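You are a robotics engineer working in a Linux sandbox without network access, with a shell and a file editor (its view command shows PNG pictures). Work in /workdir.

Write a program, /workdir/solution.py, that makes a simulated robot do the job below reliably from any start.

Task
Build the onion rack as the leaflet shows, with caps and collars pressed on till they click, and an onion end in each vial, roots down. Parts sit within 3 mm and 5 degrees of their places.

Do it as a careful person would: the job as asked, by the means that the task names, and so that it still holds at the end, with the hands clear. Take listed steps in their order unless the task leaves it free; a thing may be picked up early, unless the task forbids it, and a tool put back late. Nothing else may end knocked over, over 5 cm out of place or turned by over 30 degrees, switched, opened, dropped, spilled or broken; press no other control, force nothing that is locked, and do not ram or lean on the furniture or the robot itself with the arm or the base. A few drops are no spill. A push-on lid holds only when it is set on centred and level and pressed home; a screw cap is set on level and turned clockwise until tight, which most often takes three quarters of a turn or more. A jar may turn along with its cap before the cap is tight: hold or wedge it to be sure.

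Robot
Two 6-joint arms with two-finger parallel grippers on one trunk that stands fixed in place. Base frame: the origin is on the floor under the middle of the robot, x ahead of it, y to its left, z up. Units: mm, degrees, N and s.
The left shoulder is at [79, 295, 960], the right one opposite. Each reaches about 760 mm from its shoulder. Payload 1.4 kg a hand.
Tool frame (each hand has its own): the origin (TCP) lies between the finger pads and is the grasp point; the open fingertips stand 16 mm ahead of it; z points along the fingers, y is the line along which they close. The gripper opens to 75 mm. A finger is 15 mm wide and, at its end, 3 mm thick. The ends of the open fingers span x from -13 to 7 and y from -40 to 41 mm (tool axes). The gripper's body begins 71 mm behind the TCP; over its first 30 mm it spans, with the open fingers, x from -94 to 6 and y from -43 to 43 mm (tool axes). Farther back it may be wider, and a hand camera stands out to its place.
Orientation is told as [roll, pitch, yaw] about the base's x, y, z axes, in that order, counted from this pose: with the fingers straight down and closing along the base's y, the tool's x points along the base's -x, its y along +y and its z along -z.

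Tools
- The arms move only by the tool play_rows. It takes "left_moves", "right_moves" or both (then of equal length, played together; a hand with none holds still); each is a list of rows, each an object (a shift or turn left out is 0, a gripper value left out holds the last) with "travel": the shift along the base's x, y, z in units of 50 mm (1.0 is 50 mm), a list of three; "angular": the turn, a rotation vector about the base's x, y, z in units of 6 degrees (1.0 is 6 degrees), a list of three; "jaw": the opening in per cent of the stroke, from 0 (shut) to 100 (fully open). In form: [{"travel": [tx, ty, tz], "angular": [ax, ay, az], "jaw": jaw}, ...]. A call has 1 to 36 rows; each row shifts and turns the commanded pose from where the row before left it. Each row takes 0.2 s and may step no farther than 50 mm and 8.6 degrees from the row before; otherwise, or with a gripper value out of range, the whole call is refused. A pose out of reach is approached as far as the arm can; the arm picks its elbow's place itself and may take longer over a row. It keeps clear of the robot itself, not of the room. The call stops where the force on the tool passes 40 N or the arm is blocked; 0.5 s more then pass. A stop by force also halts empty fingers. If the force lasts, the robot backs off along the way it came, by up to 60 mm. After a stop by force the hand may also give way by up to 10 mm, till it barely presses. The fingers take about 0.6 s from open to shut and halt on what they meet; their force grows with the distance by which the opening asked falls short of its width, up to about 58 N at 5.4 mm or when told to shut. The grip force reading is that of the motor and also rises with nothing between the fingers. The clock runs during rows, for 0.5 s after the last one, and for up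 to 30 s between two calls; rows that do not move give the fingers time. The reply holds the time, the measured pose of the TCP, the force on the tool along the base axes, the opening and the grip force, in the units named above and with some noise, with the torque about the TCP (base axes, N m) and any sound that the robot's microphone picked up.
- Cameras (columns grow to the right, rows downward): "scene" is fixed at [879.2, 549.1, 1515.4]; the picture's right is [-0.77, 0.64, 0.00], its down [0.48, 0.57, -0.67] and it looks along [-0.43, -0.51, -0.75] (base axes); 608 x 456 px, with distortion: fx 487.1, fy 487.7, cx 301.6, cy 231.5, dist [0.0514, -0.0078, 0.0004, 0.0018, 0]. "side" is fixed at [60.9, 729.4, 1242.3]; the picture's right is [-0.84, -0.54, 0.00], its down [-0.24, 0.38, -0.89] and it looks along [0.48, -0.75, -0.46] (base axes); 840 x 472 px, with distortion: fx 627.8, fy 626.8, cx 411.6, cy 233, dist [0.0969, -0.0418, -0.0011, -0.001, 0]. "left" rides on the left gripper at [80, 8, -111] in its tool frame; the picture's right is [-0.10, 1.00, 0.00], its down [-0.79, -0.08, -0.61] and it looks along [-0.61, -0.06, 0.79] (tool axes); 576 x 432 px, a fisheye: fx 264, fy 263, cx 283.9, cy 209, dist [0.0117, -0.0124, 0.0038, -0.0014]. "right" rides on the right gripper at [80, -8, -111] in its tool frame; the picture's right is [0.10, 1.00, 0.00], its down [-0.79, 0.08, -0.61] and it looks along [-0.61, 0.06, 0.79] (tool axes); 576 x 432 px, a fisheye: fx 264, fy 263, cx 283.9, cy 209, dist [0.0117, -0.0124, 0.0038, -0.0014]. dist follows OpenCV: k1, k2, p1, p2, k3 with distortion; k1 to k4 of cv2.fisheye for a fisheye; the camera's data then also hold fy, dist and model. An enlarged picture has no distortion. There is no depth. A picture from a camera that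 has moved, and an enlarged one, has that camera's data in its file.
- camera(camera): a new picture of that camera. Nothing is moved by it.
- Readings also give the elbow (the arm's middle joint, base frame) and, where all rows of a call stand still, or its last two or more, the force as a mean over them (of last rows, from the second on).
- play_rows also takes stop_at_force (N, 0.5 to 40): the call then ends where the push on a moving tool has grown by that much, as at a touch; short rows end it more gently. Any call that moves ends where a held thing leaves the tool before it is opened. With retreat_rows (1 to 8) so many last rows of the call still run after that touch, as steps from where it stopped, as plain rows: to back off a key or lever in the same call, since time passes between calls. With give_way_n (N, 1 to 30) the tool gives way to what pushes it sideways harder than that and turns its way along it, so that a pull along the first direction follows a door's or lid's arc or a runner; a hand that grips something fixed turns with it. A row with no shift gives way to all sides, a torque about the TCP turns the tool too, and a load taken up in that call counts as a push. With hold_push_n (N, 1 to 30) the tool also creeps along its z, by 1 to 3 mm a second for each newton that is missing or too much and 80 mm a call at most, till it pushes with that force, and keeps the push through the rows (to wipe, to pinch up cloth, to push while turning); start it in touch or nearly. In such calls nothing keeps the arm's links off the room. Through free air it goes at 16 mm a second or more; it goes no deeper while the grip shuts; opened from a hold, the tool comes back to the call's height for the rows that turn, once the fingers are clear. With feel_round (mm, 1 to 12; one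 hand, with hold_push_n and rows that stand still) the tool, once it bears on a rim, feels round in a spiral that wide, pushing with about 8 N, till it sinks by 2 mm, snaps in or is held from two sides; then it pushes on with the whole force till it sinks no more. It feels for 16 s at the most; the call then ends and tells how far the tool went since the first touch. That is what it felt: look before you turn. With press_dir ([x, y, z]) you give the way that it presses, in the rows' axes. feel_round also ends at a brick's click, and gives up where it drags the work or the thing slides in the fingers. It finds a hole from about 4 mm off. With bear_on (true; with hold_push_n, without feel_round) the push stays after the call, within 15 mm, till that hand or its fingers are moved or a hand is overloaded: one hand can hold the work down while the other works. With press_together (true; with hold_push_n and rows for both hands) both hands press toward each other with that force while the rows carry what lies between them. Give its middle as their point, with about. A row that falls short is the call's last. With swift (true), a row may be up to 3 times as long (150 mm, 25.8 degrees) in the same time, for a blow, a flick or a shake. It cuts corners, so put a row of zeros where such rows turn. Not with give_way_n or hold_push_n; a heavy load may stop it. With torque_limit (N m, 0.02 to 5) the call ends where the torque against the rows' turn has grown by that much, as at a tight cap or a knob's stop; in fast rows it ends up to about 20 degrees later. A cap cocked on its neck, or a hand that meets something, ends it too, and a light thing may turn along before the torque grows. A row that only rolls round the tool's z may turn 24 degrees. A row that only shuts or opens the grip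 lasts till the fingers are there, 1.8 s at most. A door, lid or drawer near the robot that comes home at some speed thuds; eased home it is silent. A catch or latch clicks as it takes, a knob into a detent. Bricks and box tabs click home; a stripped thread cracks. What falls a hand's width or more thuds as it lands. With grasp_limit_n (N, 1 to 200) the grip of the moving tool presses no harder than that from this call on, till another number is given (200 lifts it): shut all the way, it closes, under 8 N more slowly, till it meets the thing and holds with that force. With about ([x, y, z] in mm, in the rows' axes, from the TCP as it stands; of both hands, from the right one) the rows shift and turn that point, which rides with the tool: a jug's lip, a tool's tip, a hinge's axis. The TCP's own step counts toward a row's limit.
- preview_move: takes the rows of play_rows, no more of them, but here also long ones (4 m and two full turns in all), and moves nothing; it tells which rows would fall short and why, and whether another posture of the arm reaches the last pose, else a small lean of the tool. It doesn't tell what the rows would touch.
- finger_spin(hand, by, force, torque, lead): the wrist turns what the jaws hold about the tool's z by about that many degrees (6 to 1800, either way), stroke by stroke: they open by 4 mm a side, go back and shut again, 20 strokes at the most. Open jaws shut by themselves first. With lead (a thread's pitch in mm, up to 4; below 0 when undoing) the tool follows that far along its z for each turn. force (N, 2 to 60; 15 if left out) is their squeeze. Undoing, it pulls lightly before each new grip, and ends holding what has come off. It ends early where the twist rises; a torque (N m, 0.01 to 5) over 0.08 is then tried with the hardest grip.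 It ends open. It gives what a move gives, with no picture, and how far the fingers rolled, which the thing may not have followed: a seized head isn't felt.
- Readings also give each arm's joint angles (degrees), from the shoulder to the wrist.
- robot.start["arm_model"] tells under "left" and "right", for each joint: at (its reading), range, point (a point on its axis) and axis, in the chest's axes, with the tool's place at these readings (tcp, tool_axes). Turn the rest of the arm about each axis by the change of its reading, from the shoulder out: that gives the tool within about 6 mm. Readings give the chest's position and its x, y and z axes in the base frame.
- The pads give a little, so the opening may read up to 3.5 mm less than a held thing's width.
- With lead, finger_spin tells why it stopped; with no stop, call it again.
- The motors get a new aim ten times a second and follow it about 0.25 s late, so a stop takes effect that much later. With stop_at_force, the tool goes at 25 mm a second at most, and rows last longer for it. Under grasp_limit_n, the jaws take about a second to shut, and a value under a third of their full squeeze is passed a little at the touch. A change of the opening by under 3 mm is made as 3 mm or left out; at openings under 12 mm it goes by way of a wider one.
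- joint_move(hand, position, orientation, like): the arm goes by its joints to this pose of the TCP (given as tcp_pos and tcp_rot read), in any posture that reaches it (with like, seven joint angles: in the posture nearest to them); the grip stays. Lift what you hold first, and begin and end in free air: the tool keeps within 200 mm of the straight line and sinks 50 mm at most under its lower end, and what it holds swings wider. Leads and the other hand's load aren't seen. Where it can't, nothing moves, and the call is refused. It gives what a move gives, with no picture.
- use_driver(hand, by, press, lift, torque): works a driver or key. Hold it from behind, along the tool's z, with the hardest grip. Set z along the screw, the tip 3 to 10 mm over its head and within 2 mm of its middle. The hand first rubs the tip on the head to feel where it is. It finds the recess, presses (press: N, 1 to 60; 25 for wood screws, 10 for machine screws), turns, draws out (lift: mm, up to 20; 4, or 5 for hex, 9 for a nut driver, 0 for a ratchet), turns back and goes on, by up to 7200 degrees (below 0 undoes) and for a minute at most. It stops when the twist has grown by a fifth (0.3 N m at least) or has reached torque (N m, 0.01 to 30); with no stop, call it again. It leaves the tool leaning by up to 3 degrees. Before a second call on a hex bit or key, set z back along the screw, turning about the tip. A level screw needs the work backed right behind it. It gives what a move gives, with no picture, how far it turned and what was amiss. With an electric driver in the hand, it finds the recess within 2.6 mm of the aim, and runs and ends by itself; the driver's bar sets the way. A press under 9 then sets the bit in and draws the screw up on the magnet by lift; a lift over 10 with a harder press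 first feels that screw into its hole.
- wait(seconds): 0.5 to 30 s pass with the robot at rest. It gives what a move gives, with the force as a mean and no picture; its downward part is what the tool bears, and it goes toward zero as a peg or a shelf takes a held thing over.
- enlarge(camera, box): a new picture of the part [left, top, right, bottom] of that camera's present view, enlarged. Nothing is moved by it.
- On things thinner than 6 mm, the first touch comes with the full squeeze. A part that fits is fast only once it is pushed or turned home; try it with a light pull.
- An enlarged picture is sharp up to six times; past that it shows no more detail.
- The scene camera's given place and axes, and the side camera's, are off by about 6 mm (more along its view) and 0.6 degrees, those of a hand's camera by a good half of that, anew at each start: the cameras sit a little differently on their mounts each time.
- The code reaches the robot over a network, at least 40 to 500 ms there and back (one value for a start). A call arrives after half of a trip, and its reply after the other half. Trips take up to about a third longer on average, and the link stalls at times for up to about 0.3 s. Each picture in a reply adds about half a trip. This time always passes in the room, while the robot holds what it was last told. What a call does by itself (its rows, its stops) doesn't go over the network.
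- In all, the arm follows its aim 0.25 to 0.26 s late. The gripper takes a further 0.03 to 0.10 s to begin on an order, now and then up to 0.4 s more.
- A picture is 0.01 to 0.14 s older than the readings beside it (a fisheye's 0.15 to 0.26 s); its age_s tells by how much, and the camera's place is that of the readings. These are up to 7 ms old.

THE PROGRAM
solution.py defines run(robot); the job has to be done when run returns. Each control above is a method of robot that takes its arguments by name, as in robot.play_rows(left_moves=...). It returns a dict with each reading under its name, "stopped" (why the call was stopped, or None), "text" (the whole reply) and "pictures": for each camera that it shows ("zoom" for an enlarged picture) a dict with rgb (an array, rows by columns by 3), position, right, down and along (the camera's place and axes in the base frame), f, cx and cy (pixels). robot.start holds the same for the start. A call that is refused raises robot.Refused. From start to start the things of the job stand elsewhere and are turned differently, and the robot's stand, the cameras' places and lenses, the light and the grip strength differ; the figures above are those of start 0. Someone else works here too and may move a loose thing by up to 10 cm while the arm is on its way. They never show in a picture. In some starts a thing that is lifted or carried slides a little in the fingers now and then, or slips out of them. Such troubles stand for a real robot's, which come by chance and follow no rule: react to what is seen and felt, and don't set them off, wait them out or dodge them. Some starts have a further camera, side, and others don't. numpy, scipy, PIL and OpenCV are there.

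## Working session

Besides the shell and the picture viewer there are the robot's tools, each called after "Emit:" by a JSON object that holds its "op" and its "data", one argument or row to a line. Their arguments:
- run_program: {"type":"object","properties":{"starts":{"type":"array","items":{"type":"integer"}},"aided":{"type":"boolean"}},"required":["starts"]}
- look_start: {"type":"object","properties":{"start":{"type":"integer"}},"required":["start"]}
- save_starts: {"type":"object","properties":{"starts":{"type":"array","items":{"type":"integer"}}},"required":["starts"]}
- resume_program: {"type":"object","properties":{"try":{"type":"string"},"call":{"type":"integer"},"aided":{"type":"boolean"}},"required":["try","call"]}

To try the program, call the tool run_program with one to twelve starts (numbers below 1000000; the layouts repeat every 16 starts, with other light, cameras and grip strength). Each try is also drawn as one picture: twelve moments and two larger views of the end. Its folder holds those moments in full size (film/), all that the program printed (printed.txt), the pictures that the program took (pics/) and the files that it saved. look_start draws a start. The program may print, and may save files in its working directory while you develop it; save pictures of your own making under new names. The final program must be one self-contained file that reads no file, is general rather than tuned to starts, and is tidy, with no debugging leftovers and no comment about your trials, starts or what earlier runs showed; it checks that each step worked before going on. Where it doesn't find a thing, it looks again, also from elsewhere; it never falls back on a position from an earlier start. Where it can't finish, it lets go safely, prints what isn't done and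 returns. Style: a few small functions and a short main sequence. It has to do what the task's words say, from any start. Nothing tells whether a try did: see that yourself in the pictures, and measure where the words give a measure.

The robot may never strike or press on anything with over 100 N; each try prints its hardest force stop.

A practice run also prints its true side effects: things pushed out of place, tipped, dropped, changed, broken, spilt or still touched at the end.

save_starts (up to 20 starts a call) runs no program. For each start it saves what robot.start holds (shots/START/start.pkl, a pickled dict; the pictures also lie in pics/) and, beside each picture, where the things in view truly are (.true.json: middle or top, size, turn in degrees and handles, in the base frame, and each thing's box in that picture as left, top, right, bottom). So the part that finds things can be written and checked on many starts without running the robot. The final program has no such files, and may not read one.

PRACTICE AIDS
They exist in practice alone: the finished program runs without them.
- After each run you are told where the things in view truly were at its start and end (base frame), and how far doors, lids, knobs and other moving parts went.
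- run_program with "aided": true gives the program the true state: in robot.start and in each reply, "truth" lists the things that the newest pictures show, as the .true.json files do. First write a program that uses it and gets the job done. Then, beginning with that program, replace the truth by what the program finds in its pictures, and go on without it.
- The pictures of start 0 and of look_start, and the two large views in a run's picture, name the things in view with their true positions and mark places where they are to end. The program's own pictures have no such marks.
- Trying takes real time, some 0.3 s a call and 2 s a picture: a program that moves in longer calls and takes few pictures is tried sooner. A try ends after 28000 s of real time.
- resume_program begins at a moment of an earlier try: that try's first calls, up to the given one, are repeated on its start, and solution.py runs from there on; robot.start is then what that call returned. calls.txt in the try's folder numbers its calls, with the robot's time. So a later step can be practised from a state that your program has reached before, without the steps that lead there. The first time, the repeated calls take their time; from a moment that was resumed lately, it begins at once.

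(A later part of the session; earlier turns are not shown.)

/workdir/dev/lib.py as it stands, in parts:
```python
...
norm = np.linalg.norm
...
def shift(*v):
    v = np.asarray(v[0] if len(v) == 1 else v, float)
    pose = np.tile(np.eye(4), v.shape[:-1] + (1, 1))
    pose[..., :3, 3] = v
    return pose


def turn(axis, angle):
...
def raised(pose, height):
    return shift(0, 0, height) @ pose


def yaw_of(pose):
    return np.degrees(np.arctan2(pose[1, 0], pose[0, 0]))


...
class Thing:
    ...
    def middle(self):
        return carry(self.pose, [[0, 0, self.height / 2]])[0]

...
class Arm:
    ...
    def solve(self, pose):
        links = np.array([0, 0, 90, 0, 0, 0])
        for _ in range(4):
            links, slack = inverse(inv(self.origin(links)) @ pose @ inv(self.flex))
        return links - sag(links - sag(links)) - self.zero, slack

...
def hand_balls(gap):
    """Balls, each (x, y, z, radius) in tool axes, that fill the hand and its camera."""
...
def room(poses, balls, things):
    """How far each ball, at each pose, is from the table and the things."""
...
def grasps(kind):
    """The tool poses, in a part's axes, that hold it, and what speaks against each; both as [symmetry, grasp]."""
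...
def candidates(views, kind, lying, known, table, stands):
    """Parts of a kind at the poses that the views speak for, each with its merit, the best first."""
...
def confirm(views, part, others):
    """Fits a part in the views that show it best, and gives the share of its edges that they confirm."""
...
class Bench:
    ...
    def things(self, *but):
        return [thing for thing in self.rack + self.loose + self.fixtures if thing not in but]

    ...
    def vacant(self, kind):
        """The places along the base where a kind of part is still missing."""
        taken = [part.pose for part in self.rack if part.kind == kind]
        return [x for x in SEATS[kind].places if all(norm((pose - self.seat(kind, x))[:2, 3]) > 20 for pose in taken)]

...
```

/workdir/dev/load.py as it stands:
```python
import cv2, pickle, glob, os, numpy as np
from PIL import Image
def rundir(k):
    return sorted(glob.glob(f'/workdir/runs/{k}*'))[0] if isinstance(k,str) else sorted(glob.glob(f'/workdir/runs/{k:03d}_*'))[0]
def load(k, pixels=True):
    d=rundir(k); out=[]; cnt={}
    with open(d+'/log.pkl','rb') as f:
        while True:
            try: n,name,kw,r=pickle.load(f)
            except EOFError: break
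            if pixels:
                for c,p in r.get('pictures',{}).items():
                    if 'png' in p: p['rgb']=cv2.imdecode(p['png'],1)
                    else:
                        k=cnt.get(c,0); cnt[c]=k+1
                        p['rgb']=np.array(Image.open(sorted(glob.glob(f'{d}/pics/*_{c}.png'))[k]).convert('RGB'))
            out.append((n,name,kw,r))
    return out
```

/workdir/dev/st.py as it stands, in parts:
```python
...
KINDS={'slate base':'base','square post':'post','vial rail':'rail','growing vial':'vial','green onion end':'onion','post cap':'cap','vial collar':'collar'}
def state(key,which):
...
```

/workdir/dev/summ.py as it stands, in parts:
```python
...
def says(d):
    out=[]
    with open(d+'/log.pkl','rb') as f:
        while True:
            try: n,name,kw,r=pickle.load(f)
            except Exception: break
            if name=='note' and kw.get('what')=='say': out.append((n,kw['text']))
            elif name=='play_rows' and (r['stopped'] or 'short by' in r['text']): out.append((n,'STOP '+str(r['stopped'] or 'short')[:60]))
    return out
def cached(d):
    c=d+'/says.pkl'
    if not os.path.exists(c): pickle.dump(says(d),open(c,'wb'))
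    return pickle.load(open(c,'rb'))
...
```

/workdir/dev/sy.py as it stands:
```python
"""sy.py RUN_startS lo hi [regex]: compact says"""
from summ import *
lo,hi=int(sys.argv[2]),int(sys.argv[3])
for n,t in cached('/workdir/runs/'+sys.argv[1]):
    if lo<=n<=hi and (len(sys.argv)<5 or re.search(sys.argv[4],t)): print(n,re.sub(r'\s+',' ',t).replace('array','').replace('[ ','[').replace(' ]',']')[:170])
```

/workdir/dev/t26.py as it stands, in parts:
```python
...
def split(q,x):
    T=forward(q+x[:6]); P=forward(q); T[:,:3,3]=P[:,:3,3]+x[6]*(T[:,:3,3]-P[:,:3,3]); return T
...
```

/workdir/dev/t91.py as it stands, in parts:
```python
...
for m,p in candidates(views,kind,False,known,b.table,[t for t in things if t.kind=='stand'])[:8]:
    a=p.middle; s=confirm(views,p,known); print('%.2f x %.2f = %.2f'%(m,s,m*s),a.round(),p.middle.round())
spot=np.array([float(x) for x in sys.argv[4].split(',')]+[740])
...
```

```bash
cd /workdir/dev && export OMP_NUM_THREADS=1 OPENBLAS_NUM_THREADS=1; cat track.py; cat hooks.py | head -120; python3 track.py 046_start346 150 166 cap | cut -c1-260
```

```text
"""track.py RUN lo hi word: the true place of the named thing nearest the working hand, call by call"""
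import sys,numpy as np
from load import load
lo,hi,word=int(sys.argv[2]),int(sys.argv[3]),sys.argv[4]; side='left'
for n,name,kw,r in load(sys.argv[1],False):
    if name=='play_rows': side='left' if 'left_moves' in kw else 'right'; tcp=r[side+'_tcp_pos']
    if not lo<=n<=hi: continue
    if name=='note' and kw.get('what')=='say': print('     ',kw['text'][:140])
    if name=='note': continue
    T=sorted([t for t in r.get('truth',[]) if word in t['name']],key=lambda t:np.linalg.norm(np.subtract(t['centre'],tcp)))
    t=T and (T[0]['centre'],T[0]['yaw'],T[0]['tilt'])
    if name=='play_rows': print(n,len(kw[side+'_moves']),tcp,r[side+'_tcp_rot'],'gap',r[side+'_finger_gap'],t,r.get('heard',''),r['stopped'] or '')
    else: print(n,name,t)


# ---- development hooks
import time as _time
np.set_printoptions(precision=1, suppress=True, linewidth=200)
KINDS = {'slate base': 'base', 'square post': 'post', 'vial rail': 'rail', 'growing vial': 'vial', 'green onion end': 'onion', 'post cap': 'cap', 'vial collar': 'collar'}
_dbg = dict(robot=None, quiet=True, bench=None)


def say(*a):
    _dbg['robot'].note(what='say', text=' '.join(str(x) for x in a))


def _wrap(name):
    def deco(g):
        f = globals()[name]
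        globals()[name] = lambda *a, **k: g(f, *a, **k)
    return deco


@_wrap('refit')
def _(f, view, things, others, pivot, spread, reach, turns=(0,), least=0.0):
    before = [(t.kind, t.pose, t.solids) for t in things]
    share = f(view, things, others, pivot, spread, reach, turns, least)
    move = things[0].pose @ inv(before[0][1])
    _dbg['robot'].note(what='align', pose=view.pose, things=before, others=[(t.kind, t.pose, t.solids) for t in others],
                       pivot=pivot, spread=spread, reach=reach, move=move, share=share, pic=view.number, tool=view.tool, gap=view.gap)
    _dbg['last'] = share, gap_between(pivot, move @ pivot); _dbg.setdefault('shares', []).append(share)
    return share


_view = Arm.view
def _numbered(self, picture):
    view = _view(self, picture); view.number = self.robot.n; view.tool = view.pose @ inv(self.mount); view.gap = self.gap
    return view
Arm.view = _numbered


def _true(arm, kind, near):
    T = [t for t in arm.reply.get('truth', []) if KINDS.get(t['name']) == kind]
    B = [t for t in arm.reply.get('truth', []) if t['name'] == 'slate base']
    if B: _dbg['B'] = B[0]
    if not T or 'B' not in _dbg or not _dbg['bench'].rack: return None
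    base = _dbg['bench'].rack[0].pose
    B = shift(*_dbg['B']['centre'][:2], 740) @ turn('z', _dbg['B']['yaw'])
    if B[:3, 0] @ base[:3, 0] < 0: B = B @ turn('z', 180)
    W = base @ inv(B)
    t = min(T, key=lambda t: norm(carry(W, [t['centre']])[0] - near))
    d = carry(W, [t['centre']])[0] - near
    return (d, t['tilt']) if norm(d) < 150 else None


@_wrap('calibrate')
def _(f, arm, base):
    base, views = f(arm, base)
    _dbg['robot'].note(what='cal', side=arm.side, zero=arm.zero, flex=arm.flex, mount=arm.mount, foot=arm.foot, base=base, offset=arm.offset)
    say('CAL', arm.side, 'zero', arm.zero, 'offset', gap_between(np.eye(4), arm.offset), 'foot', gap_between(arm.shoulder, arm.foot), 'shares', np.round(_dbg.pop('bases', []), 2).tolist())
    return base, views


@_wrap('fit_base')
def _(f, *a):
    r = f(*a); _dbg.setdefault('bases', []).append(r[0]); return r


@_wrap('take_stock')
def _(f, bench, views, *a):
    t0 = _time.process_time(); f(bench, views, *a)
    _dbg['robot'].note(what='stock', views=[(v.number, v.pose, v.tool, v.gap) for v in views], things=[(t.kind, t.pose, t.solids) for t in bench.things()], table=(bench.table.pose, bench.table.solids), rack=len(bench.rack))
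    say('STOCK %.0fs' % (_time.process_time() - t0), 'base', bench.rack[0].middle, np.round(_dbg.pop('bases', []), 2).tolist(), 'rack', len(bench.rack), *['%s%s' % (t.kind, t.middle.astype(int)[:2].tolist()) for t in bench.loose])


@_wrap('plan')
def _(f, bench, kind):
    t0 = _time.process_time(); part, m, final = f(bench, kind)
    pitch = lambda p: -np.degrees(np.arctan2(p[2, 0], -p[2, 2]))
    say('PLAN', kind, m.arm.side, 'final' if final else 'relay', part.middle.astype(int), '->', m.goal[:3, 3].astype(int), 'cost %.1f pitch %.0f>%.0f' % (m.cost, pitch(part.pose @ m.grasp), pitch(m.goal @ m.grasp)),
        'hold', m.grasp[:3, 3], 't=%.0f cpu %.0f' % (m.arm.reply['clock'], _time.process_time() - t0))
    return part, m, final


@_wrap('pick')
def _(f, bench, arm, part, grasp):
    before = part.middle; f(bench, arm, part, grasp)
    say('  picked: moved', part.middle - before, 'share %.2f' % _dbg['last'][0], 'gap', arm.gap, 'load', gap_between(inv(grasp), arm.load.pose)[:3], 'true', _true(arm, part.kind, arm.held.middle))


@_wrap('look_at_load')
def _(f, arm, view, others):
    before = arm.load.pose; _dbg['shares'] = []; r = f(arm, view, others); _dbg['load'] = max(_dbg['shares']), gap_between(before, arm.load.pose); return r


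@_wrap('sight')
def _(f, bench, arm, goal, reach):
    try:
        return f(bench, arm, goal, reach)
    finally:
        say('  sight load %.2f' % _dbg['load'][0], _dbg['load'][1], 'rack %.2f' % _dbg['last'][0], _dbg['last'][1][:3], 'tilt %.0f' % tilt_of(arm.held.pose), 'true', _true(arm, arm.load.kind, arm.held.middle))


def _traced(name):
    @_wrap(name)
    def _(f, arm, goal, *a):
        r = f(arm, goal, *a)
        say('  ', name, r, 'h %.1f' % height_over(arm, goal), gap_between(goal, arm.held.pose), 'F', arm.reply[arm.side + '_ft_force'], 'gap', arm.gap, 'clicks', arm.clicks,
            'true', _true(arm, arm.load.kind, Thing(arm.load.kind, goal).middle))
        return r


for _n in ('enter', 'sink', 'press'):
    _traced(_n)


@_wrap('check_seat')
def _(f, bench, arm, part):
    n = arm.robot.n
    try:
        f(bench, arm, part)
    finally:
        say('  CHECK', part.kind, '%.2f' % _dbg['last'][0], _dbg['last'][1], 'true', _true(arm, part.kind, part.middle), 'calls', arm.robot.n - n, 'ok' if part in bench.rack else 'REJECTED')
150 enlarge ([468.0, 104.0, 749.0], -8.0, 0)
151 4 [471.7, 110.3, 765.8] [2.3, -2.0, 11.8] gap 40.5 ([468.0, 104.0, 749.0], -8.0, 0)  
152 4 [468.8, 110.9, 756.9] [2.4, -1.2, 11.9] gap 40.2 ([468.0, 104.0, 749.0], -8.0, 0)  
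153 6 [470.3, 109.2, 756.5] [1.8, -1.4, 12.0] gap 22.5 ([468.0, 104.0, 749.0], -8.0, 0)  
154 7 [465.4, 111.5, 778.5] [2.3, -0.5, 12.0] gap 22.5 ([462.0, 107.0, 770.0], -8.0, 1)  
        picked: moved [ 2.  -0.6 -2.2] share 0.90 gap 22.5 load [-3.3  0.  -0.1] true (array([-4.5,  0.5,  2.2]), 1)
155 29 [339.9, -88.1, 796.7] [-1.4, -2.0, -58.1] gap 22.5 ([334.0, -98.0, 787.0], -76.0, 1)  
156 enlarge ([334.0, -98.0, 787.0], -76.0, 1)
157 6 [336.9, -88.0, 769.5] [-1.4, -4.4, -57.9] gap 22.5 ([333.0, -97.0, 760.0], -76.0, 3)  
158 3 [336.3, -87.0, 764.3] [-1.4, -4.5, -57.8] gap 22.5 ([332.0, -96.0, 754.0], -76.0, 3)  
159 5 [338.9, -90.3, 765.6] [-1.3, -5.2, -58.1] gap 22.5 ([334.0, -99.0, 756.0], -76.0, 4)  
160 2 [339.3, -91.7, 771.3] [-1.4, -5.2, -58.1] gap 22.5 ([335.0, -100.0, 761.0], -76.0, 4)  
161 2 [339.6, -92.2, 771.5] [-1.4, -5.3, -58.1] gap 40.5 ([361.0, -141.0, 749.0], 137.0, 180)  
162 9 [340.0, -91.7, 806.2] [-1.4, -5.0, -58.1] gap 40.5 ([361.0, -141.0, 749.0], 137.0, 180)  
        set down cap load 0.92 [ 2.1 -0.4 -0.3 -0.   3.1  0. ] true (array([ 25.4, -40.4,   0.1]), 180)
      PLAN cap right final [ 340 -100  748] -> [ 471 -224  824] cost 2.3 pitch 15>15 hold [ 0.7 -1.9 20.7] t=265 cpu 1
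163 27 [271.4, 375.9, 1004.0] [-0.4, 3.5, 1.7] gap 40.5 ([435.0, 36.0, 833.0], 130.0, 0)  
164 19 [331.2, -97.7, 804.1] [1.0, -15.5, 36.3] gap 39.6 ([361.0, -141.0, 749.0], 137.0, 180)  
165 enlarge ([361.0, -141.0, 749.0], 137.0, 180)
      TROUBLE the cap is not where it was seen
166 19 [262.3, -382.0, 996.9] [-1.5, -0.1, -2.8] gap 39.6 ([361.0, -141.0, 749.0], 137.0, 180)  
```

```bash
cd /workdir/dev && export OMP_NUM_THREADS=1 OPENBLAS_NUM_THREADS=1; cat > t102.py <<'E'
"""end tilt of every vial, per start of a run"""
import sys,glob
from load import *
import numpy as np
for d in sorted(glob.glob(f'/workdir/runs/{sys.argv[1]}_start*')):
    L=load(d.split('/')[-1],False)
    last=[r for n,name,kw,r in L if r.get('truth')][-1]
    if d.endswith('336'): print([t for t in last['truth'] if 'vial' in t.get('name','')][0])
    out=[]
    for t in last['truth']:
        if 'growing' in t.get('name',''): out.append({k:t[k] for k in t if 'tilt' in k or 'upside' in k})
    print(d[-3:],out)
E
python3 t102.py 046 | cut -c1-400
```

```text
{'name': 'vial rail', 'centre': [530.0, -43.0, 818.0], 'size': [304.0, 50.0, 12.0], 'yaw': -85.0, 'tilt': 0, 'foot_top_z': [812.0, 824.0]}
336 [{'tilt': 0}, {'tilt': 0}, {'tilt': 0}, {'tilt': 1}]
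337 [{'tilt': 0}, {'tilt': 0}, {'tilt': 0}, {'tilt': 0}]
338 [{'tilt': 0}, {'tilt': 0}, {'tilt': 0}, {'tilt': 0}]
339 [{'tilt': 0}, {'tilt': 0}, {'tilt': 0}, {'tilt': 0}]
340 [{'tilt': 0}, {'tilt': 1}, {'tilt': 0}, {'tilt': 0}]
341 [{'tilt': 0}, {'tilt': 1}, {'tilt': 0}, {'tilt': 0}]
342 [{'tilt': 0}, {'tilt': 0}, {'tilt': 0}, {'tilt': 1}]
343 [{'tilt': 0}, {'tilt': 0}, {'tilt': 0}, {'tilt': 0}]
344 [{'tilt': 0}, {'tilt': 0}, {'tilt': 1}, {'tilt': 0}]
345 [{'tilt': 0}, {'tilt': 0}, {'tilt': 0}, {'tilt': 0}]
346 [{'tilt': 0}, {'tilt': 0}, {'tilt': 0}, {'tilt': 0}]
347 [{'tilt': 0}, {'tilt': 0}, {'tilt': 1}, {'tilt': 0}]
```

```bash
cd /workdir/dev && export OMP_NUM_THREADS=1 OPENBLAS_NUM_THREADS=1; cat summ.py | head -40; sed -n 120,170p hooks.py; cat > t103.py <<'E'
"""heights of parts during set-downs (aided runs)"""
import sys,glob,re,pickle
from load import *
import numpy as np
N={'cap':'post cap','post':'square post','rail':'vial rail','vial':'growing vial','collar':'vial collar','onion':'green onion end'}
rows=[]
for d in sorted(glob.glob('/workdir/runs/0[34]*_start*')):
    if int(d.split('/')[-1][:3])<35 or not os.path.exists(d+'/log.pkl'): continue
    L=load(d.split('/')[-1],False)
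    for i,(n,name,kw,r) in enumerate(L):
        if name=='note' and kw.get('what')=='say' and 'set down' in kw['text']:
            kind=kw['text'].split()[2]
            P=[(kw2,r2) for _,nm,kw2,r2 in L[:i] if nm=='play_rows'][-6:]
            side='left' if 'left_moves' in P[-1][0] else 'right'
            tcp=np.array(P[3][1][side+'_tcp_pos'])
            def tr(r):
                T=[t for t in r.get('truth',[]) if t['name']==N[kind]]
                if not T: return None
                t=min(T,key=lambda t:np.linalg.norm(np.subtract(t['centre'],tcp)))
                return t
            T=[tr(r2) for _,r2 in P]
            if any(t is None for t in T) or np.linalg.norm(np.subtract(T[3]['centre'],tcp))>70: continue
            low=[t['foot_top_z'][0]-740 for t in T]
            rows.append((d.split('/')[-1],n,kind,low,[r2[side+'_tcp_pos'][2] for _,r2 in P],np.subtract(T[-1]['centre'],T[3]['centre'])[:2],T[3]['tilt'],T[-1]['tilt']))
pickle.dump(rows,open('/tmp/sd.pkl','wb'))
for k in N:
    R=[r for r in rows if r[2]==k]
    if not R: continue
    A=np.array([r[3] for r in R]); M=np.array([np.linalg.norm(r[5]) for r in R])
    print(k,len(R),'low at [10],[3],bear,relax pct50',np.percentile(A[:,:4],50,axis=0),'p90',np.percentile(A[:,:4],90,axis=0),'max',A[:,:4].max(0),'moved p50/p90/max',np.percentile(M,[50,90,100]).round(1))
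for r in rows:
    if r[2]!='onion' and r[3][3]>4: print(r[0],r[1],r[2],r[3],r[5],r[6],r[7])
E
timeout 550 python3 t103.py
```

```text
"""summ.py RUN [-all]: one line per move; only the moves that needed a retry unless -all"""
import sys,re,glob,pickle,os
def says(d):
    out=[]
    with open(d+'/log.pkl','rb') as f:
        while True:
            try: n,name,kw,r=pickle.load(f)
            except Exception: break
            if name=='note' and kw.get('what')=='say': out.append((n,kw['text']))
            elif name=='play_rows' and (r['stopped'] or 'short by' in r['text']): out.append((n,'STOP '+str(r['stopped'] or 'short')[:60]))
    return out
def cached(d):
    c=d+'/says.pkl'
    if not os.path.exists(c): pickle.dump(says(d),open(c,'wb'))
    return pickle.load(open(c,'rb'))
def true(t):
    m=re.search(r'true \(array\(\[(.*?)\]\), (\d+)',t)
    return '(%s;%s)'%(','.join('%.0f'%float(x) for x in m.group(1).split(',')),m.group(2)) if m else '()'
if __name__=='__main__':
  for d in sorted(glob.glob('/workdir/runs/%s*'%sys.argv[1])):
    print('==',d[-7:]); lines=[]
    for n,t in cached(d):
        w=t.split()
        if w[0]=='PLAN': lines.append('%d %s %s%s p%s'%(n,w[1],w[2][0],'' if w[3]=='final' else '*',re.search(r'pitch (\S+)',t).group(1)))
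        elif not lines: continue
        elif w[0]=='picked:': lines[-1]+=' pk%s g%s'%(re.search(r'share 0?(\S+)',t).group(1),re.search(r'gap (\d+)',t).group(1))
        elif w[0]=='sight': last=' s%s/%s%s'%(w[2].lstrip('0'),re.search(r'rack 0?(\S+)',t).group(1),true(t)); lines[-1]=re.sub(r' s\S+$','',lines[-1])+last
        elif w[0] in('enter','sink','press'):
            if w[1]=='False': lines[-1]+=' %s!%s'%(w[0][0].upper(),w[3])
            else: lines[-1]+=' '+w[0][0].upper()
        elif w[0]=='CHECK': lines[-1]+=' %s%s'%('ok' if t.endswith('calls 1 ok') else '!'+w[-1],w[2].lstrip('0'))
        elif w[0]=='set': lines[-1]+=' down'+true(t)
        elif w[0] in('TROUBLE','STOP'): lines[-1]+=' !%d:%s'%(n,'_'.join(w[1:])[:34])
    for l in lines:
        if '!' in l or '-all' in sys.argv: print(l[:260])
        say('  CHECK', part.kind, '%.2f' % _dbg['last'][0], _dbg['last'][1], 'true', _true(arm, part.kind, part.middle), 'calls', arm.robot.n - n, 'ok' if part in bench.rack else 'REJECTED')


@_wrap('set_down')
def _(f, bench, arm, goal):
    f(bench, arm, goal); part = bench.loose[-1]; say('  set down', part.kind, 'load %.2f' % _dbg['load'][0], _dbg['load'][1], 'true', _true(arm, part.kind, part.middle))


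_init = Trouble.__init__
def _trouble(self, text):
    _init(self, text)
    if text != 'out of sight': say('TROUBLE', text)
Trouble.__init__ = _trouble

_Bench = Bench.__init__
def _bench(self, robot):
    _Bench(self, robot); _dbg['bench'] = self
Bench.__init__ = _bench


@_wrap('run')
def _(f, robot):
    _dbg['robot'] = Logged(robot); f(_dbg['robot'])


@_wrap('stands_true')
def _(f, bench, arm, onion):
    _dbg['shares'] = []; r = f(bench, arm, onion); y = arm.pose[:3, 1]; t = _true(arm, 'onion', onion.middle); d = _dbg['last'][1]
    say('  TRUE?', arm.side[0], int(r), 'x %.0f' % (inv(bench.rack[0].pose) @ onion.pose)[0, 3], 'pitch %.0f' % (180 - tilt_of(arm.pose)), 'shares %.2f %.2f' % tuple(_dbg['shares']), 'off %.1f lean %.1f' % (d[:3] @ y, np.cross(d[3:], Z) @ y),
        'true off %.1f (%.1f) tilt %d' % (t[0] @ y, norm(t[0][:2]), t[1]) if t else '')
    return r
cap 13 low at [10],[3],bear,relax pct50 [13.  7.  0.  0.] p90 [14.   8.8  5.2  7.8] max [14. 10.  9. 11.] moved p50/p90/max [ 0.   5.3 48.5]
post 5 low at [10],[3],bear,relax pct50 [10.  5.  0.  0.] p90 [12.2  6.   0.   1. ] max [13.  6.  0.  1.] moved p50/p90/max [1. 1. 1.]
rail 9 low at [10],[3],bear,relax pct50 [11.  5.  0.  0.] p90 [13.2  8.4  1.4  2.2] max [14. 10.  3.  3.] moved p50/p90/max [1.  2.4 4.1]
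vial 30 low at [10],[3],bear,relax pct50 [10.  4.  0.  0.] p90 [13.  6.  0.  0.] max [14.  7.  0.  1.] moved p50/p90/max [1.  3.3 8.1]
onion 69 low at [10],[3],bear,relax pct50 [10.  2.  0.  0.] p90 [13.  5.  2.  3.] max [27.  8.  4. 10.] moved p50/p90/max [0.  2.2 2.2]
046_start346 162 cap [10.0, 5.0, 6.0, 11.0, 0.0, 0.0] [ 26. -41.] 4 180
046_start346 621 cap [14.0, 9.0, 9.0, 9.0, 0.0, 0.0] [-2. -6.] 180 180
```

```bash
cd /workdir && for f in runs/0{22,23,27,28,29,32,34,35,39,41,42,43,44,45,46}_start*/printed.txt; do cat $f; done | grep -v "on purpose" | sort | uniq -c | sort -rn | cut -c1-150 | head -50; ls -d runs/0{22,23,27,28,29,32,34,35,39,41,42,43,44,45,46}_start* | wc -l
```

```text
    155 The rack is built.
     38 Looking again: no loose vial is to be seen.
     33 Looking again: no hand can take the next onion to its place.
     21 Looking again: no loose post is to be seen.
     20 Looking again: the rack is not where it was seen.
     17 Looking again: the rail cannot be put in as it now sits in the hand.
     16 Looking again: there is no room to put the rail down.
     16 Looking again: the fingers did not close properly on the rail.
     14 Looking again: the collar is not where it was seen.
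     12 Looking again: no hand can take the next cap to its place.
     11 Looking again: the onion does not go into its place.
     10 Looking again: the cap is not where it was seen.
      9 Looking again: the rail slipped out of the fingers.
      9 Looking again: the onion is not where it was seen.
      9 Looking again: the cap does not go into its place.
      9 Looking again: no hand can take the next rail to its place.
      8 Looking again: there is no room to put the post down.
      8 Looking again: the right arm was stopped on its way.
      8 Looking again: the onion slipped out of the fingers.
      7 Looking again: no loose rail is to be seen.
      6 Not done, because not every rail could be put in. Still to be put in: 1 x rail, 2 x cap, 4 x vial, 4 x collar, 4 x onion.
      5 Looking again: the vial is not where it was seen.
      5 Looking again: no loose onion is to be seen.
      4 Looking again: the vial slipped out of the fingers.
      4 Looking again: the fingers did not close properly on the onion.
      3 Not done, because not every vial could be put in. Still to be put in: 1 x vial, 4 x collar, 4 x onion.
      3 Not done, because not every post could be put in. Still to be put in: 1 x post, 1 x rail, 2 x cap, 4 x vial, 4 x collar, 4 x onion.
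      3 Not done, because not every onion could be put in. Still to be put in: 1 x onion.
      3 Looking again: the fingers did not close properly on the vial.
      2 Not done, because not every cap could be put in. Still to be put in: 1 x cap, 4 x vial, 4 x collar, 4 x onion.
      2 Looking again: the rail does not go into its place.
      2 Looking again: the rail cannot be gripped as planned.
      2 Looking again: the post is not in the hand as it was gripped.
      2 Looking again: the post does not go into its place.
      2 Looking again: the fingers do not get down round the onion.
      2 Looking again: the cap cannot be put in as it now sits in the hand.
      1 Not done, because the left arm could not calibrate itself on the base. Still to be put in: 2 x post, 1 x rail, 2 x cap, 4 x vial, 4 x collar, 
      1 Not done, because not every vial could be put in. Still to be put in: 3 x vial, 4 x collar, 4 x onion.
      1 Looking again: the vial is not to be seen in its place.
      1 Looking again: the rail is not in the hand as it was gripped.
      1 Looking again: the rail cannot be put down as it now sits in the hand.
      1 Looking again: the post slipped out of the fingers.
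      1 Looking again: the post is not where it was seen.
      1 Looking again: the post cannot be put in as it now sits in the hand.
      1 Looking again: the post cannot be gripped as planned.
      1 Looking again: the onion is not to be seen in its place.
      1 Looking again: the left arm was stopped on its way.
      1 Looking again: the collar does not go into its place.
      1 Looking again: no hand can take the next post to its place.
174
```

```bash
cd /workdir/dev && export OMP_NUM_THREADS=1 OPENBLAS_NUM_THREADS=1; python3 sy.py 046_start345 0 175 | cut -c1-220; python3 summ.py 046 | grep -v purpose | grep -v "^[0-9]* cap r" | cut -c1-170 | head -50
```

```text
31 CAL left zero [-0.1 -0. -0.1 2.2 -0.1 2.5] offset [9.5 -1.2 1.2 -0.1 -0.5 -0.1] foot [0. -0. 0.1 0. 0. -0.] shares [0.97, 0.96, 0.96, 0.97, 0.97, 0.94, 0.96, 0.95, 0.97, 
62 CAL right zero [-0.3 -0.4 -0.2 -2.3 2.1 -1.8] offset [-7.2 -0.1 1.5 -0.1 -0.6 -0.4] foot [-2.3 0. 0.1 -0. 0. -0.1] shares [0.94, 0.84, 0.87, 0.95, 0.95, 0.8, 0.91, 0.93, 
62 STOCK 14s base [408.8 10. 754.] [] rack 1 rail[562, 31] post[543, 226] post[777, 212] cap[493, 175] cap[635, 254] collar[310, 78] collar[330, -231] collar[323, -349] coll
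62 PLAN post left final [543 226 779] -> [406 141 754] cost 0.4 pitch 15>15 hold [-1.8 0. 55.8] t=47 cpu 1
71  picked: moved [0.4 -0.3 -0.2] share 0.84 gap 25.2 load [-0.9 0. -2.6] true (([-0. , 0.5, -0.8]), 1)
73  sight load 0.80 [-0.2 -0.2 -0.3 -0.1 -0.4 -0.3] rack 0.98 [-0.8 0.4 0.1] tilt 9 true (([-0. , 0.4, -1.4]), 8)
75  sight load 0.80 [-0. -0.1 0.3 0.1 0.2 0.] rack 0.99 [0.3 0.3 0.3] tilt 8 true (([-0.1, 0.7, -0.8]), 7)
78  enter True h 1.0 [0. -0.2 0.9 -0.3 0.4 0.] F [1.4, 0.1, 4.0] gap 25.2 clicks 0 true (([0.3, 1. , -0.]), 1)
79  sink True h 1.0 [0. -0.2 0.9 -0.3 0.4 0.] F [1.5, -0.2, 4.4] gap 25.2 clicks 0 true (([0.3, 1. , -0.]), 1)
83  CHECK post 0.80 [-0.5 -0.1 1.6 0.3 -0.4 0.] true (([0.3, 0. , -0.]), 0) calls 1 ok
83 PLAN post left final [777 212 779] -> [411 -121 754] cost 12.8 pitch 60>60 hold [-10.4 0. 55.] t=149 cpu 0
87 TROUBLE the post cannot be gripped as planned
116 STOCK 12s base [409.3 10.6 754.] [0.84, 0.86, 0.81, 0.84] rack 2 rail[563, 31] post[781, 210] cap[495, 175] cap[635, 256] collar[310, 78] collar[330, -230] collar[323, -3
116 TROUBLE no hand can take the next post to its place
146 STOCK 14s base [408.6 9.7 754.] [0.85, 0.8, 0.82, 0.86] rack 2 rail[563, 31] post[777, 210] cap[494, 174] cap[635, 254] collar[330, -230] collar[310, 78] collar[525, -408
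146 PLAN post left final [777 210 779] -> [411 -122 754] cost 15.5 pitch 63>63 hold [-10.7 0. 54.4] t=250 cpu 0
155  picked: moved [1.5 4.1 -6.2] share 0.91 gap 25.0 load [0.8 0. -0.7] true (([0.6, -3.1, 4.2]), 2)
158  sight load 0.91 [-0.9 -0.4 1. -0.2 0.4 -0.3] rack 0.91 [-3.4 1.4 -1.2] tilt 8 true (([-0.2, 0.4, -0.9]), 9)
160  sight load 0.91 [-0.1 0. -0. -0. -0.1 -0.] rack 0.94 [0.5 0.3 0.1] tilt 8 true (([-0.4, 0.2, -0.3]), 9)
163  enter True h 0.9 [0.5 1.6 0.8 0.3 0.1 0.2] F [-3.8, 2.7, 4.3] gap 25.0 clicks 0 true (([-0.3, 1. , 0.]), 0)
164  sink True h 0.9 [0.6 1.5 0.8 0.3 0.1 0.2] F [-2.8, 2.1, 3.3] gap 25.0 clicks 0 true (([-0.3, 1. , 0.]), 0)
168  CHECK post 0.84 [0. 0.5 0.5 -0.3 -0.2 -0.4] true (([-0.3, -0. , 0.]), 0) calls 1 ok
168 PLAN rail left final [563 31 757] -> [406 11 812] cost 1.8 pitch 24>24 hold [0. 5.3 14.3] t=351 cpu 0
== tart336
== tart337
103 rail r p21>21 pk.92 g28 s.83/.88(0,-0,0;0) E!13.9 s.83/.86(-0,-0,0;0) E S ok.88
== tart338
== tart339
== tart340
== tart341
== tart342
== tart343
103 rail l p33>33 pk.88 g27 s.84/.83(-1,1,0;1) E!12.9 s.85/.77(-0,0,-0;1) E S ok.86
== tart344
104 rail r p27>27 pk.80 g27 s.75/.74(-0,-1,1;5) E!19.8 s.72/.68(0,1,-1;1) E!14.8 s.67/.68(-0,0,0;1) E!13.0 s.68/.68(0,0,0;1) E S ok.85
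== tart345
83 post l p60>60 !87:the_post_cannot_be_gripped_as_plan !116:no_hand_can_take_the_next_post_to_
== tart346
== tart347
337 vial l p-18>72 !345:stopped_in_row_7_(left_hand):_the_ !345:the_vial_slipped_out_of_the_finger
```

```bash
cd /workdir/dev && export OMP_NUM_THREADS=1 OPENBLAS_NUM_THREADS=1; cat st.py; cat t101.py; cd .. ; grep -l "no hand can take the next post\|post cannot be gripped" runs/*/printed.txt; cd dev; for k in $(ls ../runs | awk -F_start '{ if ($2 % 16 == 9 && substr($1,1,3)>=22) print $0 }'); do [ -f ../runs/$k/log.pkl ] && echo $k $(python3 sy.py $k 0 200 "PLAN post" | grep "\[7[78]" | cut -c1-120); done
```

```text
"""state(key, which): the bench, with calibrated arms, and the views of a logged take_stock"""
from fits import *
import lib
KINDS={'slate base':'base','square post':'post','vial rail':'rail','growing vial':'vial','green onion end':'onion','post cap':'cap','vial collar':'collar'}
def state(key,which):
    pics={}; k=0; cal={}; first=None; truth={}
    for n,name,kw,r in records(key):
        if name=='start':
            st=r
            for p in st['pictures'].values(): p['rgb']=cv2.imdecode(p['png'],1)
        if name=='camera': pics[n]=r['pictures'][kw['camera']]; truth[n]=r.get('truth',[])
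        if name=='note' and kw.get('what')=='cal': cal[kw['side']]=kw
        if name=='note' and kw.get('what')=='stock':
            first=first or kw
            if k==which: break
            k+=1
    views=[]
    for num,pose,tool,gap in kw['views']:
        p=pics[num]; p['rgb']=cv2.imdecode(p['png'],1); v=View(p); v.pose=pose; v.number=num; v.truth=truth[num]; views.append(v)
        for piece in hand_pieces(gap): v.cover(carry(tool,piece))
    things=[Thing(*t) for t in kw['things']]
    b=Bench(Fake(st)); b.rack=things[:kw['rack']]; b.table=Thing('table',*kw['table'])
    b.loose=[t for t in things[kw['rack']:] if t.kind in SEATS]; b.fixtures=[t for t in things[kw['rack']:] if t.kind not in SEATS]
    b.first=[Thing(*t) for t in first['things']]; b.call=n
    for a in b.arms:
        c=cal[a.side]; a.zero,a.flex,a.mount,a.foot,a.offset=c['zero'],c['flex'],c['mount'],c['foot'],c['offset']
    return b,views
"""redo a logged re-survey with the present code, and plan the next move"""
from st import *
import time
for arg in sys.argv[1:]:
    key,which,kind=arg.split(':'); b,views=state(key,int(which)); b.loose=[]
    b.fixtures=[t for t in b.fixtures if t.kind not in('stand','fork')]+[x for p in b.first if p.kind in STANDS for x in stands_under(p)]
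    t0=time.time(); take_stock(b,views); print(key,which,[(t.kind,*t.middle.round().astype(int)) for t in b.loose if t.kind==kind].__repr__().replace('np.int64',''),'%.0fs'%(time.time()-t0))
    try:
        part,m,final=plan(b,kind); pitch=lambda p:-np.degrees(np.arctan2(p[2,0],-p[2,2]))
        print('   ',m.arm.side,final,part.middle,'->',m.goal[:3,3],'cost %.1f pitch %.0f>%.0f'%(m.cost,pitch(part.pose@m.grasp),pitch(m.goal@m.grasp)),m.grasp[:3,3],'%.0fs'%(time.time()-t0))
        if not final:
            b.loose=[t for t in b.loose if t.kind!=kind]+[Thing(kind,raised(m.goal,-3))]; part,m,final=plan(b,kind)
            print('   ',m.arm.side,final,part.middle,'->',m.goal[:3,3],'cost %.1f pitch %.0f>%.0f'%(m.cost,pitch(part.pose@m.grasp),pitch(m.goal@m.grasp)),m.grasp[:3,3])
    except Trouble as t: print('   ',t)
runs/033_start130/printed.txt
runs/046_start345/printed.txt
```

```bash
cd /workdir/dev && export OMP_NUM_THREADS=1 OPENBLAS_NUM_THREADS=1; ls ../runs | awk -F_start '$2 % 16 == 9' | tr '\n' ' '; for k in $(ls ../runs | awk -F_start '$2 % 16 == 9'); do [ -f ../runs/$k/log.pkl ] && echo $k $(python3 sy.py $k 0 200 "PLAN post" | grep "final .7" | cut -c1-120); done
cat > t104.py <<'E'
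from st import *
b,views=state('046_start345',1)
post=[t for t in b.loose if t.kind=='post'][0]; print(post.middle,yaw_of(post.pose))
arm=b.arms[0]; pitch=lambda p:-np.degrees(np.arctan2(p[...,2,0],-p[...,2,2]))
P,C=grasps('post')
for dx in -8,-4,0,4,8,12:
    pose=shift(dx,0,0)@post.pose; poses=(pose@P).reshape(-1,4,4); c=C.ravel()
    ok=np.isfinite(c)&(poses[:,2,2]<.3)
    poses=poses[ok]; q,slack=arm.solve(poses); s2=arm.solve(raised(poses,40))[1]+6
    free=room(poses,hand_balls(42),b.things(post)).min(1); good=free>.5
    i=np.argmax(np.where(good,np.minimum(slack,s2),-99)); print(dx,'best slack %.1f %.1f free %.1f pitch %.0f heading %.0f z %.0f'%(slack[i],s2[i],free[i],pitch(poses[i]),yaw_of(poses[i]@turn('y',180)),poses[i,2,3]),q[i].round())
E
python3 t104.py
```

```text
019_start41 021_start41 022_start57 028_start105 029_start121 032_start137 034_start169 039_start185 041_start201 043_start249 044_start313 045_start329 046_start345 019_start41 66 PLAN post left final [784 210 779] -> [412 -121 753] cost 9.9 pitch 63>63 hold [-6.7 -2.4 74.6] t=159 cpu 0
021_start41
022_start57 65 PLAN post left final [782 212 779] -> [411 -121 754] cost 9.9 pitch 63>63 hold [-6.7 -2.4 74.6] t=139 cpu 0
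028_start105 83 PLAN post left final [784 211 779] -> [412 -121 754] cost 10.0 pitch 63>63 hold [-6.7 -2.4 74.6] t=139 cpu 0
029_start121 83 PLAN post left final [782 212 779] -> [411 -122 754] cost 9.8 pitch 63>63 hold [-6.7 -2.4 74.6] t=142 cpu 0
032_start137 83 PLAN post left final [782 212 779] -> [411 -122 754] cost 9.9 pitch 63>63 hold [-6.7 -2.4 74.6] t=160 cpu 0
039_start185 83 PLAN post left final [780 212 779] -> [411 -122 754] cost 25.8 pitch 63>63 hold [-6.7 -2.4 74.6] t=131 cpu 2
043_start249 83 PLAN post left final [781 211 779] -> [410 -122 754] cost 25.8 pitch 63>63 hold [-6.7 -2.4 74.6] t=141 cpu 3
045_start329 83 PLAN post left final [781 210 779] -> [411 -123 754] cost 25.8 pitch 63>63 hold [-6.7 -2.4 74.6] t=172 cpu 3
046_start345 83 PLAN post left final [777 212 779] -> [411 -121 754] cost 12.8 pitch 60>60 hold [-10.4 0. 55.] t=149 cpu 0 146 PLAN post left final [777 210 779] -> [411 -122 754] cost 15.5 pitch 63>63 hold [-10.7 0. 54.4] t=250 cpu 0
[781.01 210.96 752.74] 150.96942904559015
-8 best slack -14.3 -8.4 free 2.8 pitch 54 heading -43 z 757 [  1.  87.  22.  22. -34.  27.]
-4 best slack -18.2 -12.4 free 2.8 pitch 54 heading -43 z 757 [  1.  87.  22.  22. -34.  27.]
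0 best slack -22.2 -16.4 free 2.8 pitch 54 heading -43 z 757 [  1.  87.  22.  22. -34.  27.]
4 best slack -26.2 -20.4 free 2.8 pitch 54 heading -43 z 757 [  1.  87.  22.  22. -34.  27.]
8 best slack -30.2 -24.4 free 2.8 pitch 54 heading -43 z 757 [  1.  87.  22.  22. -34.  27.]
12 best slack -34.2 -28.4 free 2.8 pitch 54 heading -43 z 757 [  1.  87.  22.  22. -34.  27.]
```

```bash
cd /workdir/dev && export OMP_NUM_THREADS=1 OPENBLAS_NUM_THREADS=1; cat > t105.py <<'E'
"""merits of standing and lying readings: KEY:which:kind"""
from st import *
for arg in sys.argv[1:]:
    key,which,kind=arg.split(':'); b,views=state(key,int(which))
    order=['rail','post','cap','collar','onion','vial']
    known=b.rack+[t for t in b.fixtures if t.kind=='leaflet']+[t for t in b.loose if order.index(t.kind)<order.index(kind)]
    stands=[t for t in b.fixtures if t.kind=='stand'] if int(which) else []
    T={tuple(t['centre'])+(t['tilt'],) for v in views for t in v.truth if KINDS.get(t['name'])==kind}
    print(arg,sorted(T))
    for lying in False,True:
        for m,p in candidates(views,kind,lying,known,b.table,stands)[:4]:
            s=confirm(views,p,known)
            if m*s>.08: print('   ','lying' if lying else 'stand',p.middle.round(),'%.2f x %.2f = %.2f'%(m,s,m*s))
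E
python3 t105.py 046_start345:0:post 046_start345:1:post 046_start345:2:post 045_start329:0:post 043_start249:0:post 046_start337:0:post 046_start336:0:post
```

```text
046_start345:0:post [(545.0, 229.0, 780.0, 0), (782.0, 214.0, 780.0, 0)]
    stand [778. 212. 780.] 0.63 x 0.78 = 0.49
    stand [543. 226. 780.] 0.60 x 0.81 = 0.49
046_start345:1:post [(408.0, 144.0, 794.0, 0), (782.0, 214.0, 780.0, 0)]
    stand [776. 215. 779.] 0.62 x 0.63 = 0.39
    lying [781. 211. 753.] 0.79 x 0.50 = 0.39
046_start345:2:post [(408.0, 144.0, 794.0, 0), (782.0, 214.0, 780.0, 0)]
    stand [778. 211. 780.] 0.54 x 0.76 = 0.41
    lying [781. 212. 753.] 0.67 x 0.59 = 0.40
045_start329:0:post [(545.0, 228.0, 780.0, 0), (782.0, 214.0, 780.0, 0)]
    stand [782. 211. 780.] 0.63 x 0.76 = 0.48
    stand [781. 211. 780.] 0.62 x 0.76 = 0.47
    stand [544. 226. 780.] 0.60 x 0.77 = 0.46
043_start249:0:post [(545.0, 229.0, 780.0, 0), (782.0, 214.0, 780.0, 0)]
    stand [781. 211. 780.] 0.63 x 0.75 = 0.47
    stand [544. 226. 780.] 0.61 x 0.78 = 0.48
046_start337:0:post [(339.0, 47.0, 780.0, 0), (731.0, 237.0, 780.0, 0)]
    stand [339.  44. 780.] 0.68 x 0.80 = 0.55
    stand [734. 236. 780.] 0.59 x 0.76 = 0.45
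046_start336:0:post [(412.0, 254.0, 780.0, 0), (413.0, -72.0, 780.0, 0)]
    stand [416. -73. 780.] 0.68 x 0.72 = 0.49
    stand [413. 254. 780.] 0.65 x 0.77 = 0.50
```

```bash
cd /workdir/dev && export OMP_NUM_THREADS=1 OPENBLAS_NUM_THREADS=1; cat > t106.py <<'E'
"""for each true loose part in re-surveys: best standing and lying merit near it. args: kind keys"""
from st import *
from summ import cached
kind=sys.argv[1]
for key in sys.argv[2:]:
  stocks=[n for n,t in cached('/workdir/runs/'+key) if t.startswith('STOCK')]
  for which in range(1,min(len(stocks),3)):
    try: b,views=state(key,which)
    except Exception as e: print(key,which,repr(e)); continue
    if len(b.vacant(kind))==0: continue
    order=['rail','post','cap','collar','onion','vial']
    known=b.rack+[t for t in b.fixtures if t.kind=='leaflet']+[t for t in b.loose if order.index(t.kind)<order.index(kind)]
    stands=[t for t in b.fixtures if t.kind=='stand']
    T={tuple(t['centre'])+(t['tilt'],) for v in views for t in v.truth if KINDS.get(t['name'])==kind and t['centre'][2]<790}
    R=[[(m,confirm(views,p,known),p) for m,p in candidates(views,kind,lying,known,b.table,stands)[:len(b.vacant(kind))+3]] for lying in (False,True)]
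    for t in sorted(T):
        best=[max([(m*s,m,s) for m,s,p in r if norm(p.middle[:2]-t[:2])<45]+[(0,0,0)]) for r in R]
        if t[3]>45 or best[1][0]>0: print(key[-7:],which,'LYING' if t[3]>45 else 'stands',t[:2],'stand %.2f (%.2f x %.2f) lying %.2f (%.2f x %.2f)'%(*best[0],*best[1]),flush=True)
E
(timeout 560 python3 t106.py post $(ls ../runs | grep ^033_) > /tmp/a.txt 2>&1 &) ; timeout 560 python3 t106.py vial 046_start33{6,7,8,9} 046_start34{0,1,2,3,4,7} > /tmp/b.txt 2>&1; cat /tmp/a.txt /tmp/b.txt | cut -c1-130
```

```text
tart130 1 LYING (450.0, 177.0) stand 0.12 (0.41 x 0.28) lying 0.65 (0.81 x 0.80)
tart130 1 stands (657.0, 204.0) stand 0.49 (0.60 x 0.82) lying 0.35 (0.64 x 0.55)
tart130 2 LYING (450.0, 177.0) stand 0.12 (0.40 x 0.30) lying 0.64 (0.86 x 0.75)
tart130 2 LYING (614.0, 203.0) stand 0.12 (0.39 x 0.30) lying 0.61 (0.83 x 0.73)
tart131 1 LYING (379.0, 1.0) stand 0.11 (0.39 x 0.28) lying 0.57 (0.84 x 0.68)
tart131 1 stands (650.0, 217.0) stand 0.37 (0.60 x 0.62) lying 0.30 (0.63 x 0.48)
tart131 2 LYING (379.0, 1.0) stand 0.12 (0.33 x 0.36) lying 0.62 (0.79 x 0.78)
tart131 2 LYING (644.0, 248.0) stand 0.09 (0.35 x 0.25) lying 0.51 (0.76 x 0.66)
tart132 1 stands (465.0, 245.0) stand 0.47 (0.63 x 0.74) lying 0.19 (0.62 x 0.32)
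tart132 1 LYING (556.0, 197.0) stand 0.15 (0.45 x 0.32) lying 0.62 (0.83 x 0.74)
tart132 2 stands (465.0, 246.0) stand 0.48 (0.62 x 0.76) lying 0.20 (0.57 x 0.36)
tart132 2 LYING (556.0, 197.0) stand 0.12 (0.43 x 0.29) lying 0.69 (0.83 x 0.83)
tart133 1 LYING (365.0, -42.0) stand 0.00 (0.00 x 0.00) lying 0.00 (0.00 x 0.00)
tart133 1 stands (401.0, 169.0) stand 0.49 (0.64 x 0.77) lying 0.23 (0.61 x 0.37)
tart133 2 LYING (365.0, -42.0) stand 0.00 (0.00 x 0.00) lying 0.00 (0.00 x 0.00)
tart133 2 LYING (415.0, 151.0) stand 0.13 (0.46 x 0.29) lying 0.70 (0.88 x 0.79)
tart135 1 stands (303.0, 427.0) stand 0.63 (0.78 x 0.80) lying 0.24 (0.60 x 0.41)
tart135 1 LYING (459.0, 279.0) stand 0.22 (0.49 x 0.44) lying 0.47 (0.65 x 0.72)
tart135 2 LYING (-57.0, 839.0) stand 0.00 (0.00 x 0.00) lying 0.00 (0.00 x 0.00)
tart135 2 LYING (459.0, 279.0) stand 0.17 (0.46 x 0.37) lying 0.41 (0.56 x 0.73)
tart141 1 LYING (613.0, 247.0) stand 0.12 (0.39 x 0.30) lying 0.64 (0.81 x 0.78)
tart141 1 stands (674.0, 234.0) stand 0.45 (0.62 x 0.72) lying 0.35 (0.60 x 0.59)
tart141 2 LYING (609.0, 247.0) stand 0.10 (0.38 x 0.26) lying 0.59 (0.83 x 0.71)
tart141 2 LYING (667.0, 296.0) stand 0.09 (0.36 x 0.24) lying 0.58 (0.81 x 0.72)
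tart142 1 LYING (364.0, -3.0) stand 0.14 (0.44 x 0.32) lying 0.56 (0.87 x 0.64)
tart142 1 stands (527.0, 219.0) stand 0.44 (0.58 x 0.76) lying 0.23 (0.58 x 0.41)
tart142 2 LYING (364.0, -3.0) stand 0.19 (0.46 x 0.42) lying 0.68 (0.88 x 0.77)
tart142 2 LYING (484.0, 199.0) stand 0.19 (0.45 x 0.43) lying 0.63 (0.85 x 0.74)
tart160 1 LYING (367.0, -22.0) stand 0.20 (0.48 x 0.42) lying 0.59 (0.84 x 0.71)
tart160 1 stands (412.0, 254.0) stand 0.47 (0.64 x 0.74) lying 0.24 (0.66 x 0.36)
tart160 2 LYING (367.0, -22.0) stand 0.14 (0.44 x 0.33) lying 0.59 (0.81 x 0.72)
tart160 2 LYING (433.0, 293.0) stand 0.16 (0.46 x 0.35) lying 0.50 (0.66 x 0.75)
tart336 1 LYING (508.0, 206.0) stand 0.00 (0.00 x 0.00) lying 0.38 (0.78 x 0.48)
tart336 1 stands (594.0, 347.0) stand 0.28 (0.69 x 0.41) lying 0.09 (0.30 x 0.32)
tart336 2 LYING (508.0, 206.0) stand 0.07 (0.31 x 0.23) lying 0.34 (0.77 x 0.44)
tart336 2 LYING (572.0, 339.0) stand 0.00 (0.00 x 0.00) lying 0.37 (0.73 x 0.50)
tart337 1 LYING (382.0, 170.0) stand 0.00 (0.00 x 0.00) lying 0.37 (0.74 x 0.50)
tart337 2 LYING (298.0, 188.0) stand 0.00 (0.00 x 0.00) lying 0.42 (0.73 x 0.58)
tart337 2 LYING (382.0, 170.0) stand 0.00 (0.00 x 0.00) lying 0.39 (0.74 x 0.54)
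tart338 1 stands (484.0, 168.0) stand 0.35 (0.80 x 0.44) lying 0.07 (0.20 x 0.33)
tart338 1 LYING (489.0, 284.0) stand 0.00 (0.00 x 0.00) lying 0.23 (0.59 x 0.40)
tart338 2 LYING (460.0, 166.0) stand 0.00 (0.00 x 0.00) lying 0.37 (0.77 x 0.48)
tart338 2 LYING (489.0, 284.0) stand 0.00 (0.00 x 0.00) lying 0.22 (0.59 x 0.37)
tart339 1 LYING (444.0, 195.0) stand 0.00 (0.00 x 0.00) lying 0.31 (0.60 x 0.52)
tart339 2 LYING (370.0, 151.0) stand 0.00 (0.00 x 0.00) lying 0.30 (0.59 x 0.52)
tart339 2 LYING (464.0, 221.0) stand 0.00 (0.00 x 0.00) lying 0.27 (0.57 x 0.47)
tart340 1 LYING (418.0, 189.0) stand 0.00 (0.00 x 0.00) lying 0.36 (0.69 x 0.52)
tart340 2 LYING (314.0, 175.0) stand 0.06 (0.30 x 0.20) lying 0.44 (0.69 x 0.65)
tart340 2 LYING (418.0, 189.0) stand 0.00 (0.00 x 0.00) lying 0.32 (0.68 x 0.47)
tart341 1 LYING (631.0, 261.0) stand 0.00 (0.00 x 0.00) lying 0.41 (0.80 x 0.51)
tart341 2 LYING (440.0, 278.0) stand 0.00 (0.00 x 0.00) lying 0.48 (0.79 x 0.61)
tart341 2 LYING (631.0, 261.0) stand 0.00 (0.00 x 0.00) lying 0.38 (0.73 x 0.52)
tart342 1 LYING (305.0, 116.0) stand 0.00 (0.00 x 0.00) lying 0.42 (0.71 x 0.59)
tart342 1 stands (325.0, 212.0) stand 0.32 (0.69 x 0.46) lying 0.04 (0.15 x 0.30)
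tart342 2 LYING (305.0, 116.0) stand 0.00 (0.00 x 0.00) lying 0.41 (0.76 x 0.55)
tart342 2 LYING (307.0, 201.0) stand 0.00 (0.00 x 0.00) lying 0.47 (0.77 x 0.60)
tart343 1 stands (350.0, 266.0) stand 0.40 (0.65 x 0.62) lying 0.06 (0.20 x 0.32)
tart343 1 LYING (465.0, 402.0) stand 0.00 (0.00 x 0.00) lying 0.47 (0.82 x 0.58)
tart343 1 stands (636.0, 208.0) stand 0.34 (0.72 x 0.47) lying 0.14 (0.37 x 0.39)
tart343 2 LYING (383.0, 263.0) stand 0.00 (0.00 x 0.00) lying 0.42 (0.78 x 0.54)
tart343 2 LYING (465.0, 402.0) stand 0.00 (0.00 x 0.00) lying 0.38 (0.79 x 0.48)
tart343 2 stands (636.0, 208.0) stand 0.28 (0.61 x 0.47) lying 0.15 (0.38 x 0.38)
tart344 1 stands (351.0, 302.0) stand 0.32 (0.58 x 0.55) lying 0.04 (0.15 x 0.28)
tart344 1 LYING (524.0, 272.0) stand 0.00 (0.00 x 0.00) lying 0.41 (0.73 x 0.55)
tart344 2 LYING (412.0, 201.0) stand 0.00 (0.00 x 0.00) lying 0.43 (0.74 x 0.59)
tart344 2 LYING (524.0, 272.0) stand 0.00 (0.00 x 0.00) lying 0.36 (0.70 x 0.51)
tart347 1 LYING (332.0, 360.0) stand 0.00 (0.00 x 0.00) lying 0.35 (0.72 x 0.48)
tart347 1 stands (484.0, 363.0) stand 0.29 (0.57 x 0.50) lying 0.07 (0.23 x 0.30)
tart347 1 stands (531.0, 220.0) stand 0.31 (0.69 x 0.45) lying 0.06 (0.25 x 0.26)
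tart347 2 LYING (332.0, 360.0) stand 0.00 (0.00 x 0.00) lying 0.38 (0.76 x 0.50)
tart347 2 LYING (471.0, 352.0) stand 0.00 (0.00 x 0.00) lying 0.36 (0.75 x 0.48)
tart347 2 stands (531.0, 220.0) stand 0.31 (0.77 x 0.41) lying 0.09 (0.27 x 0.32)
```

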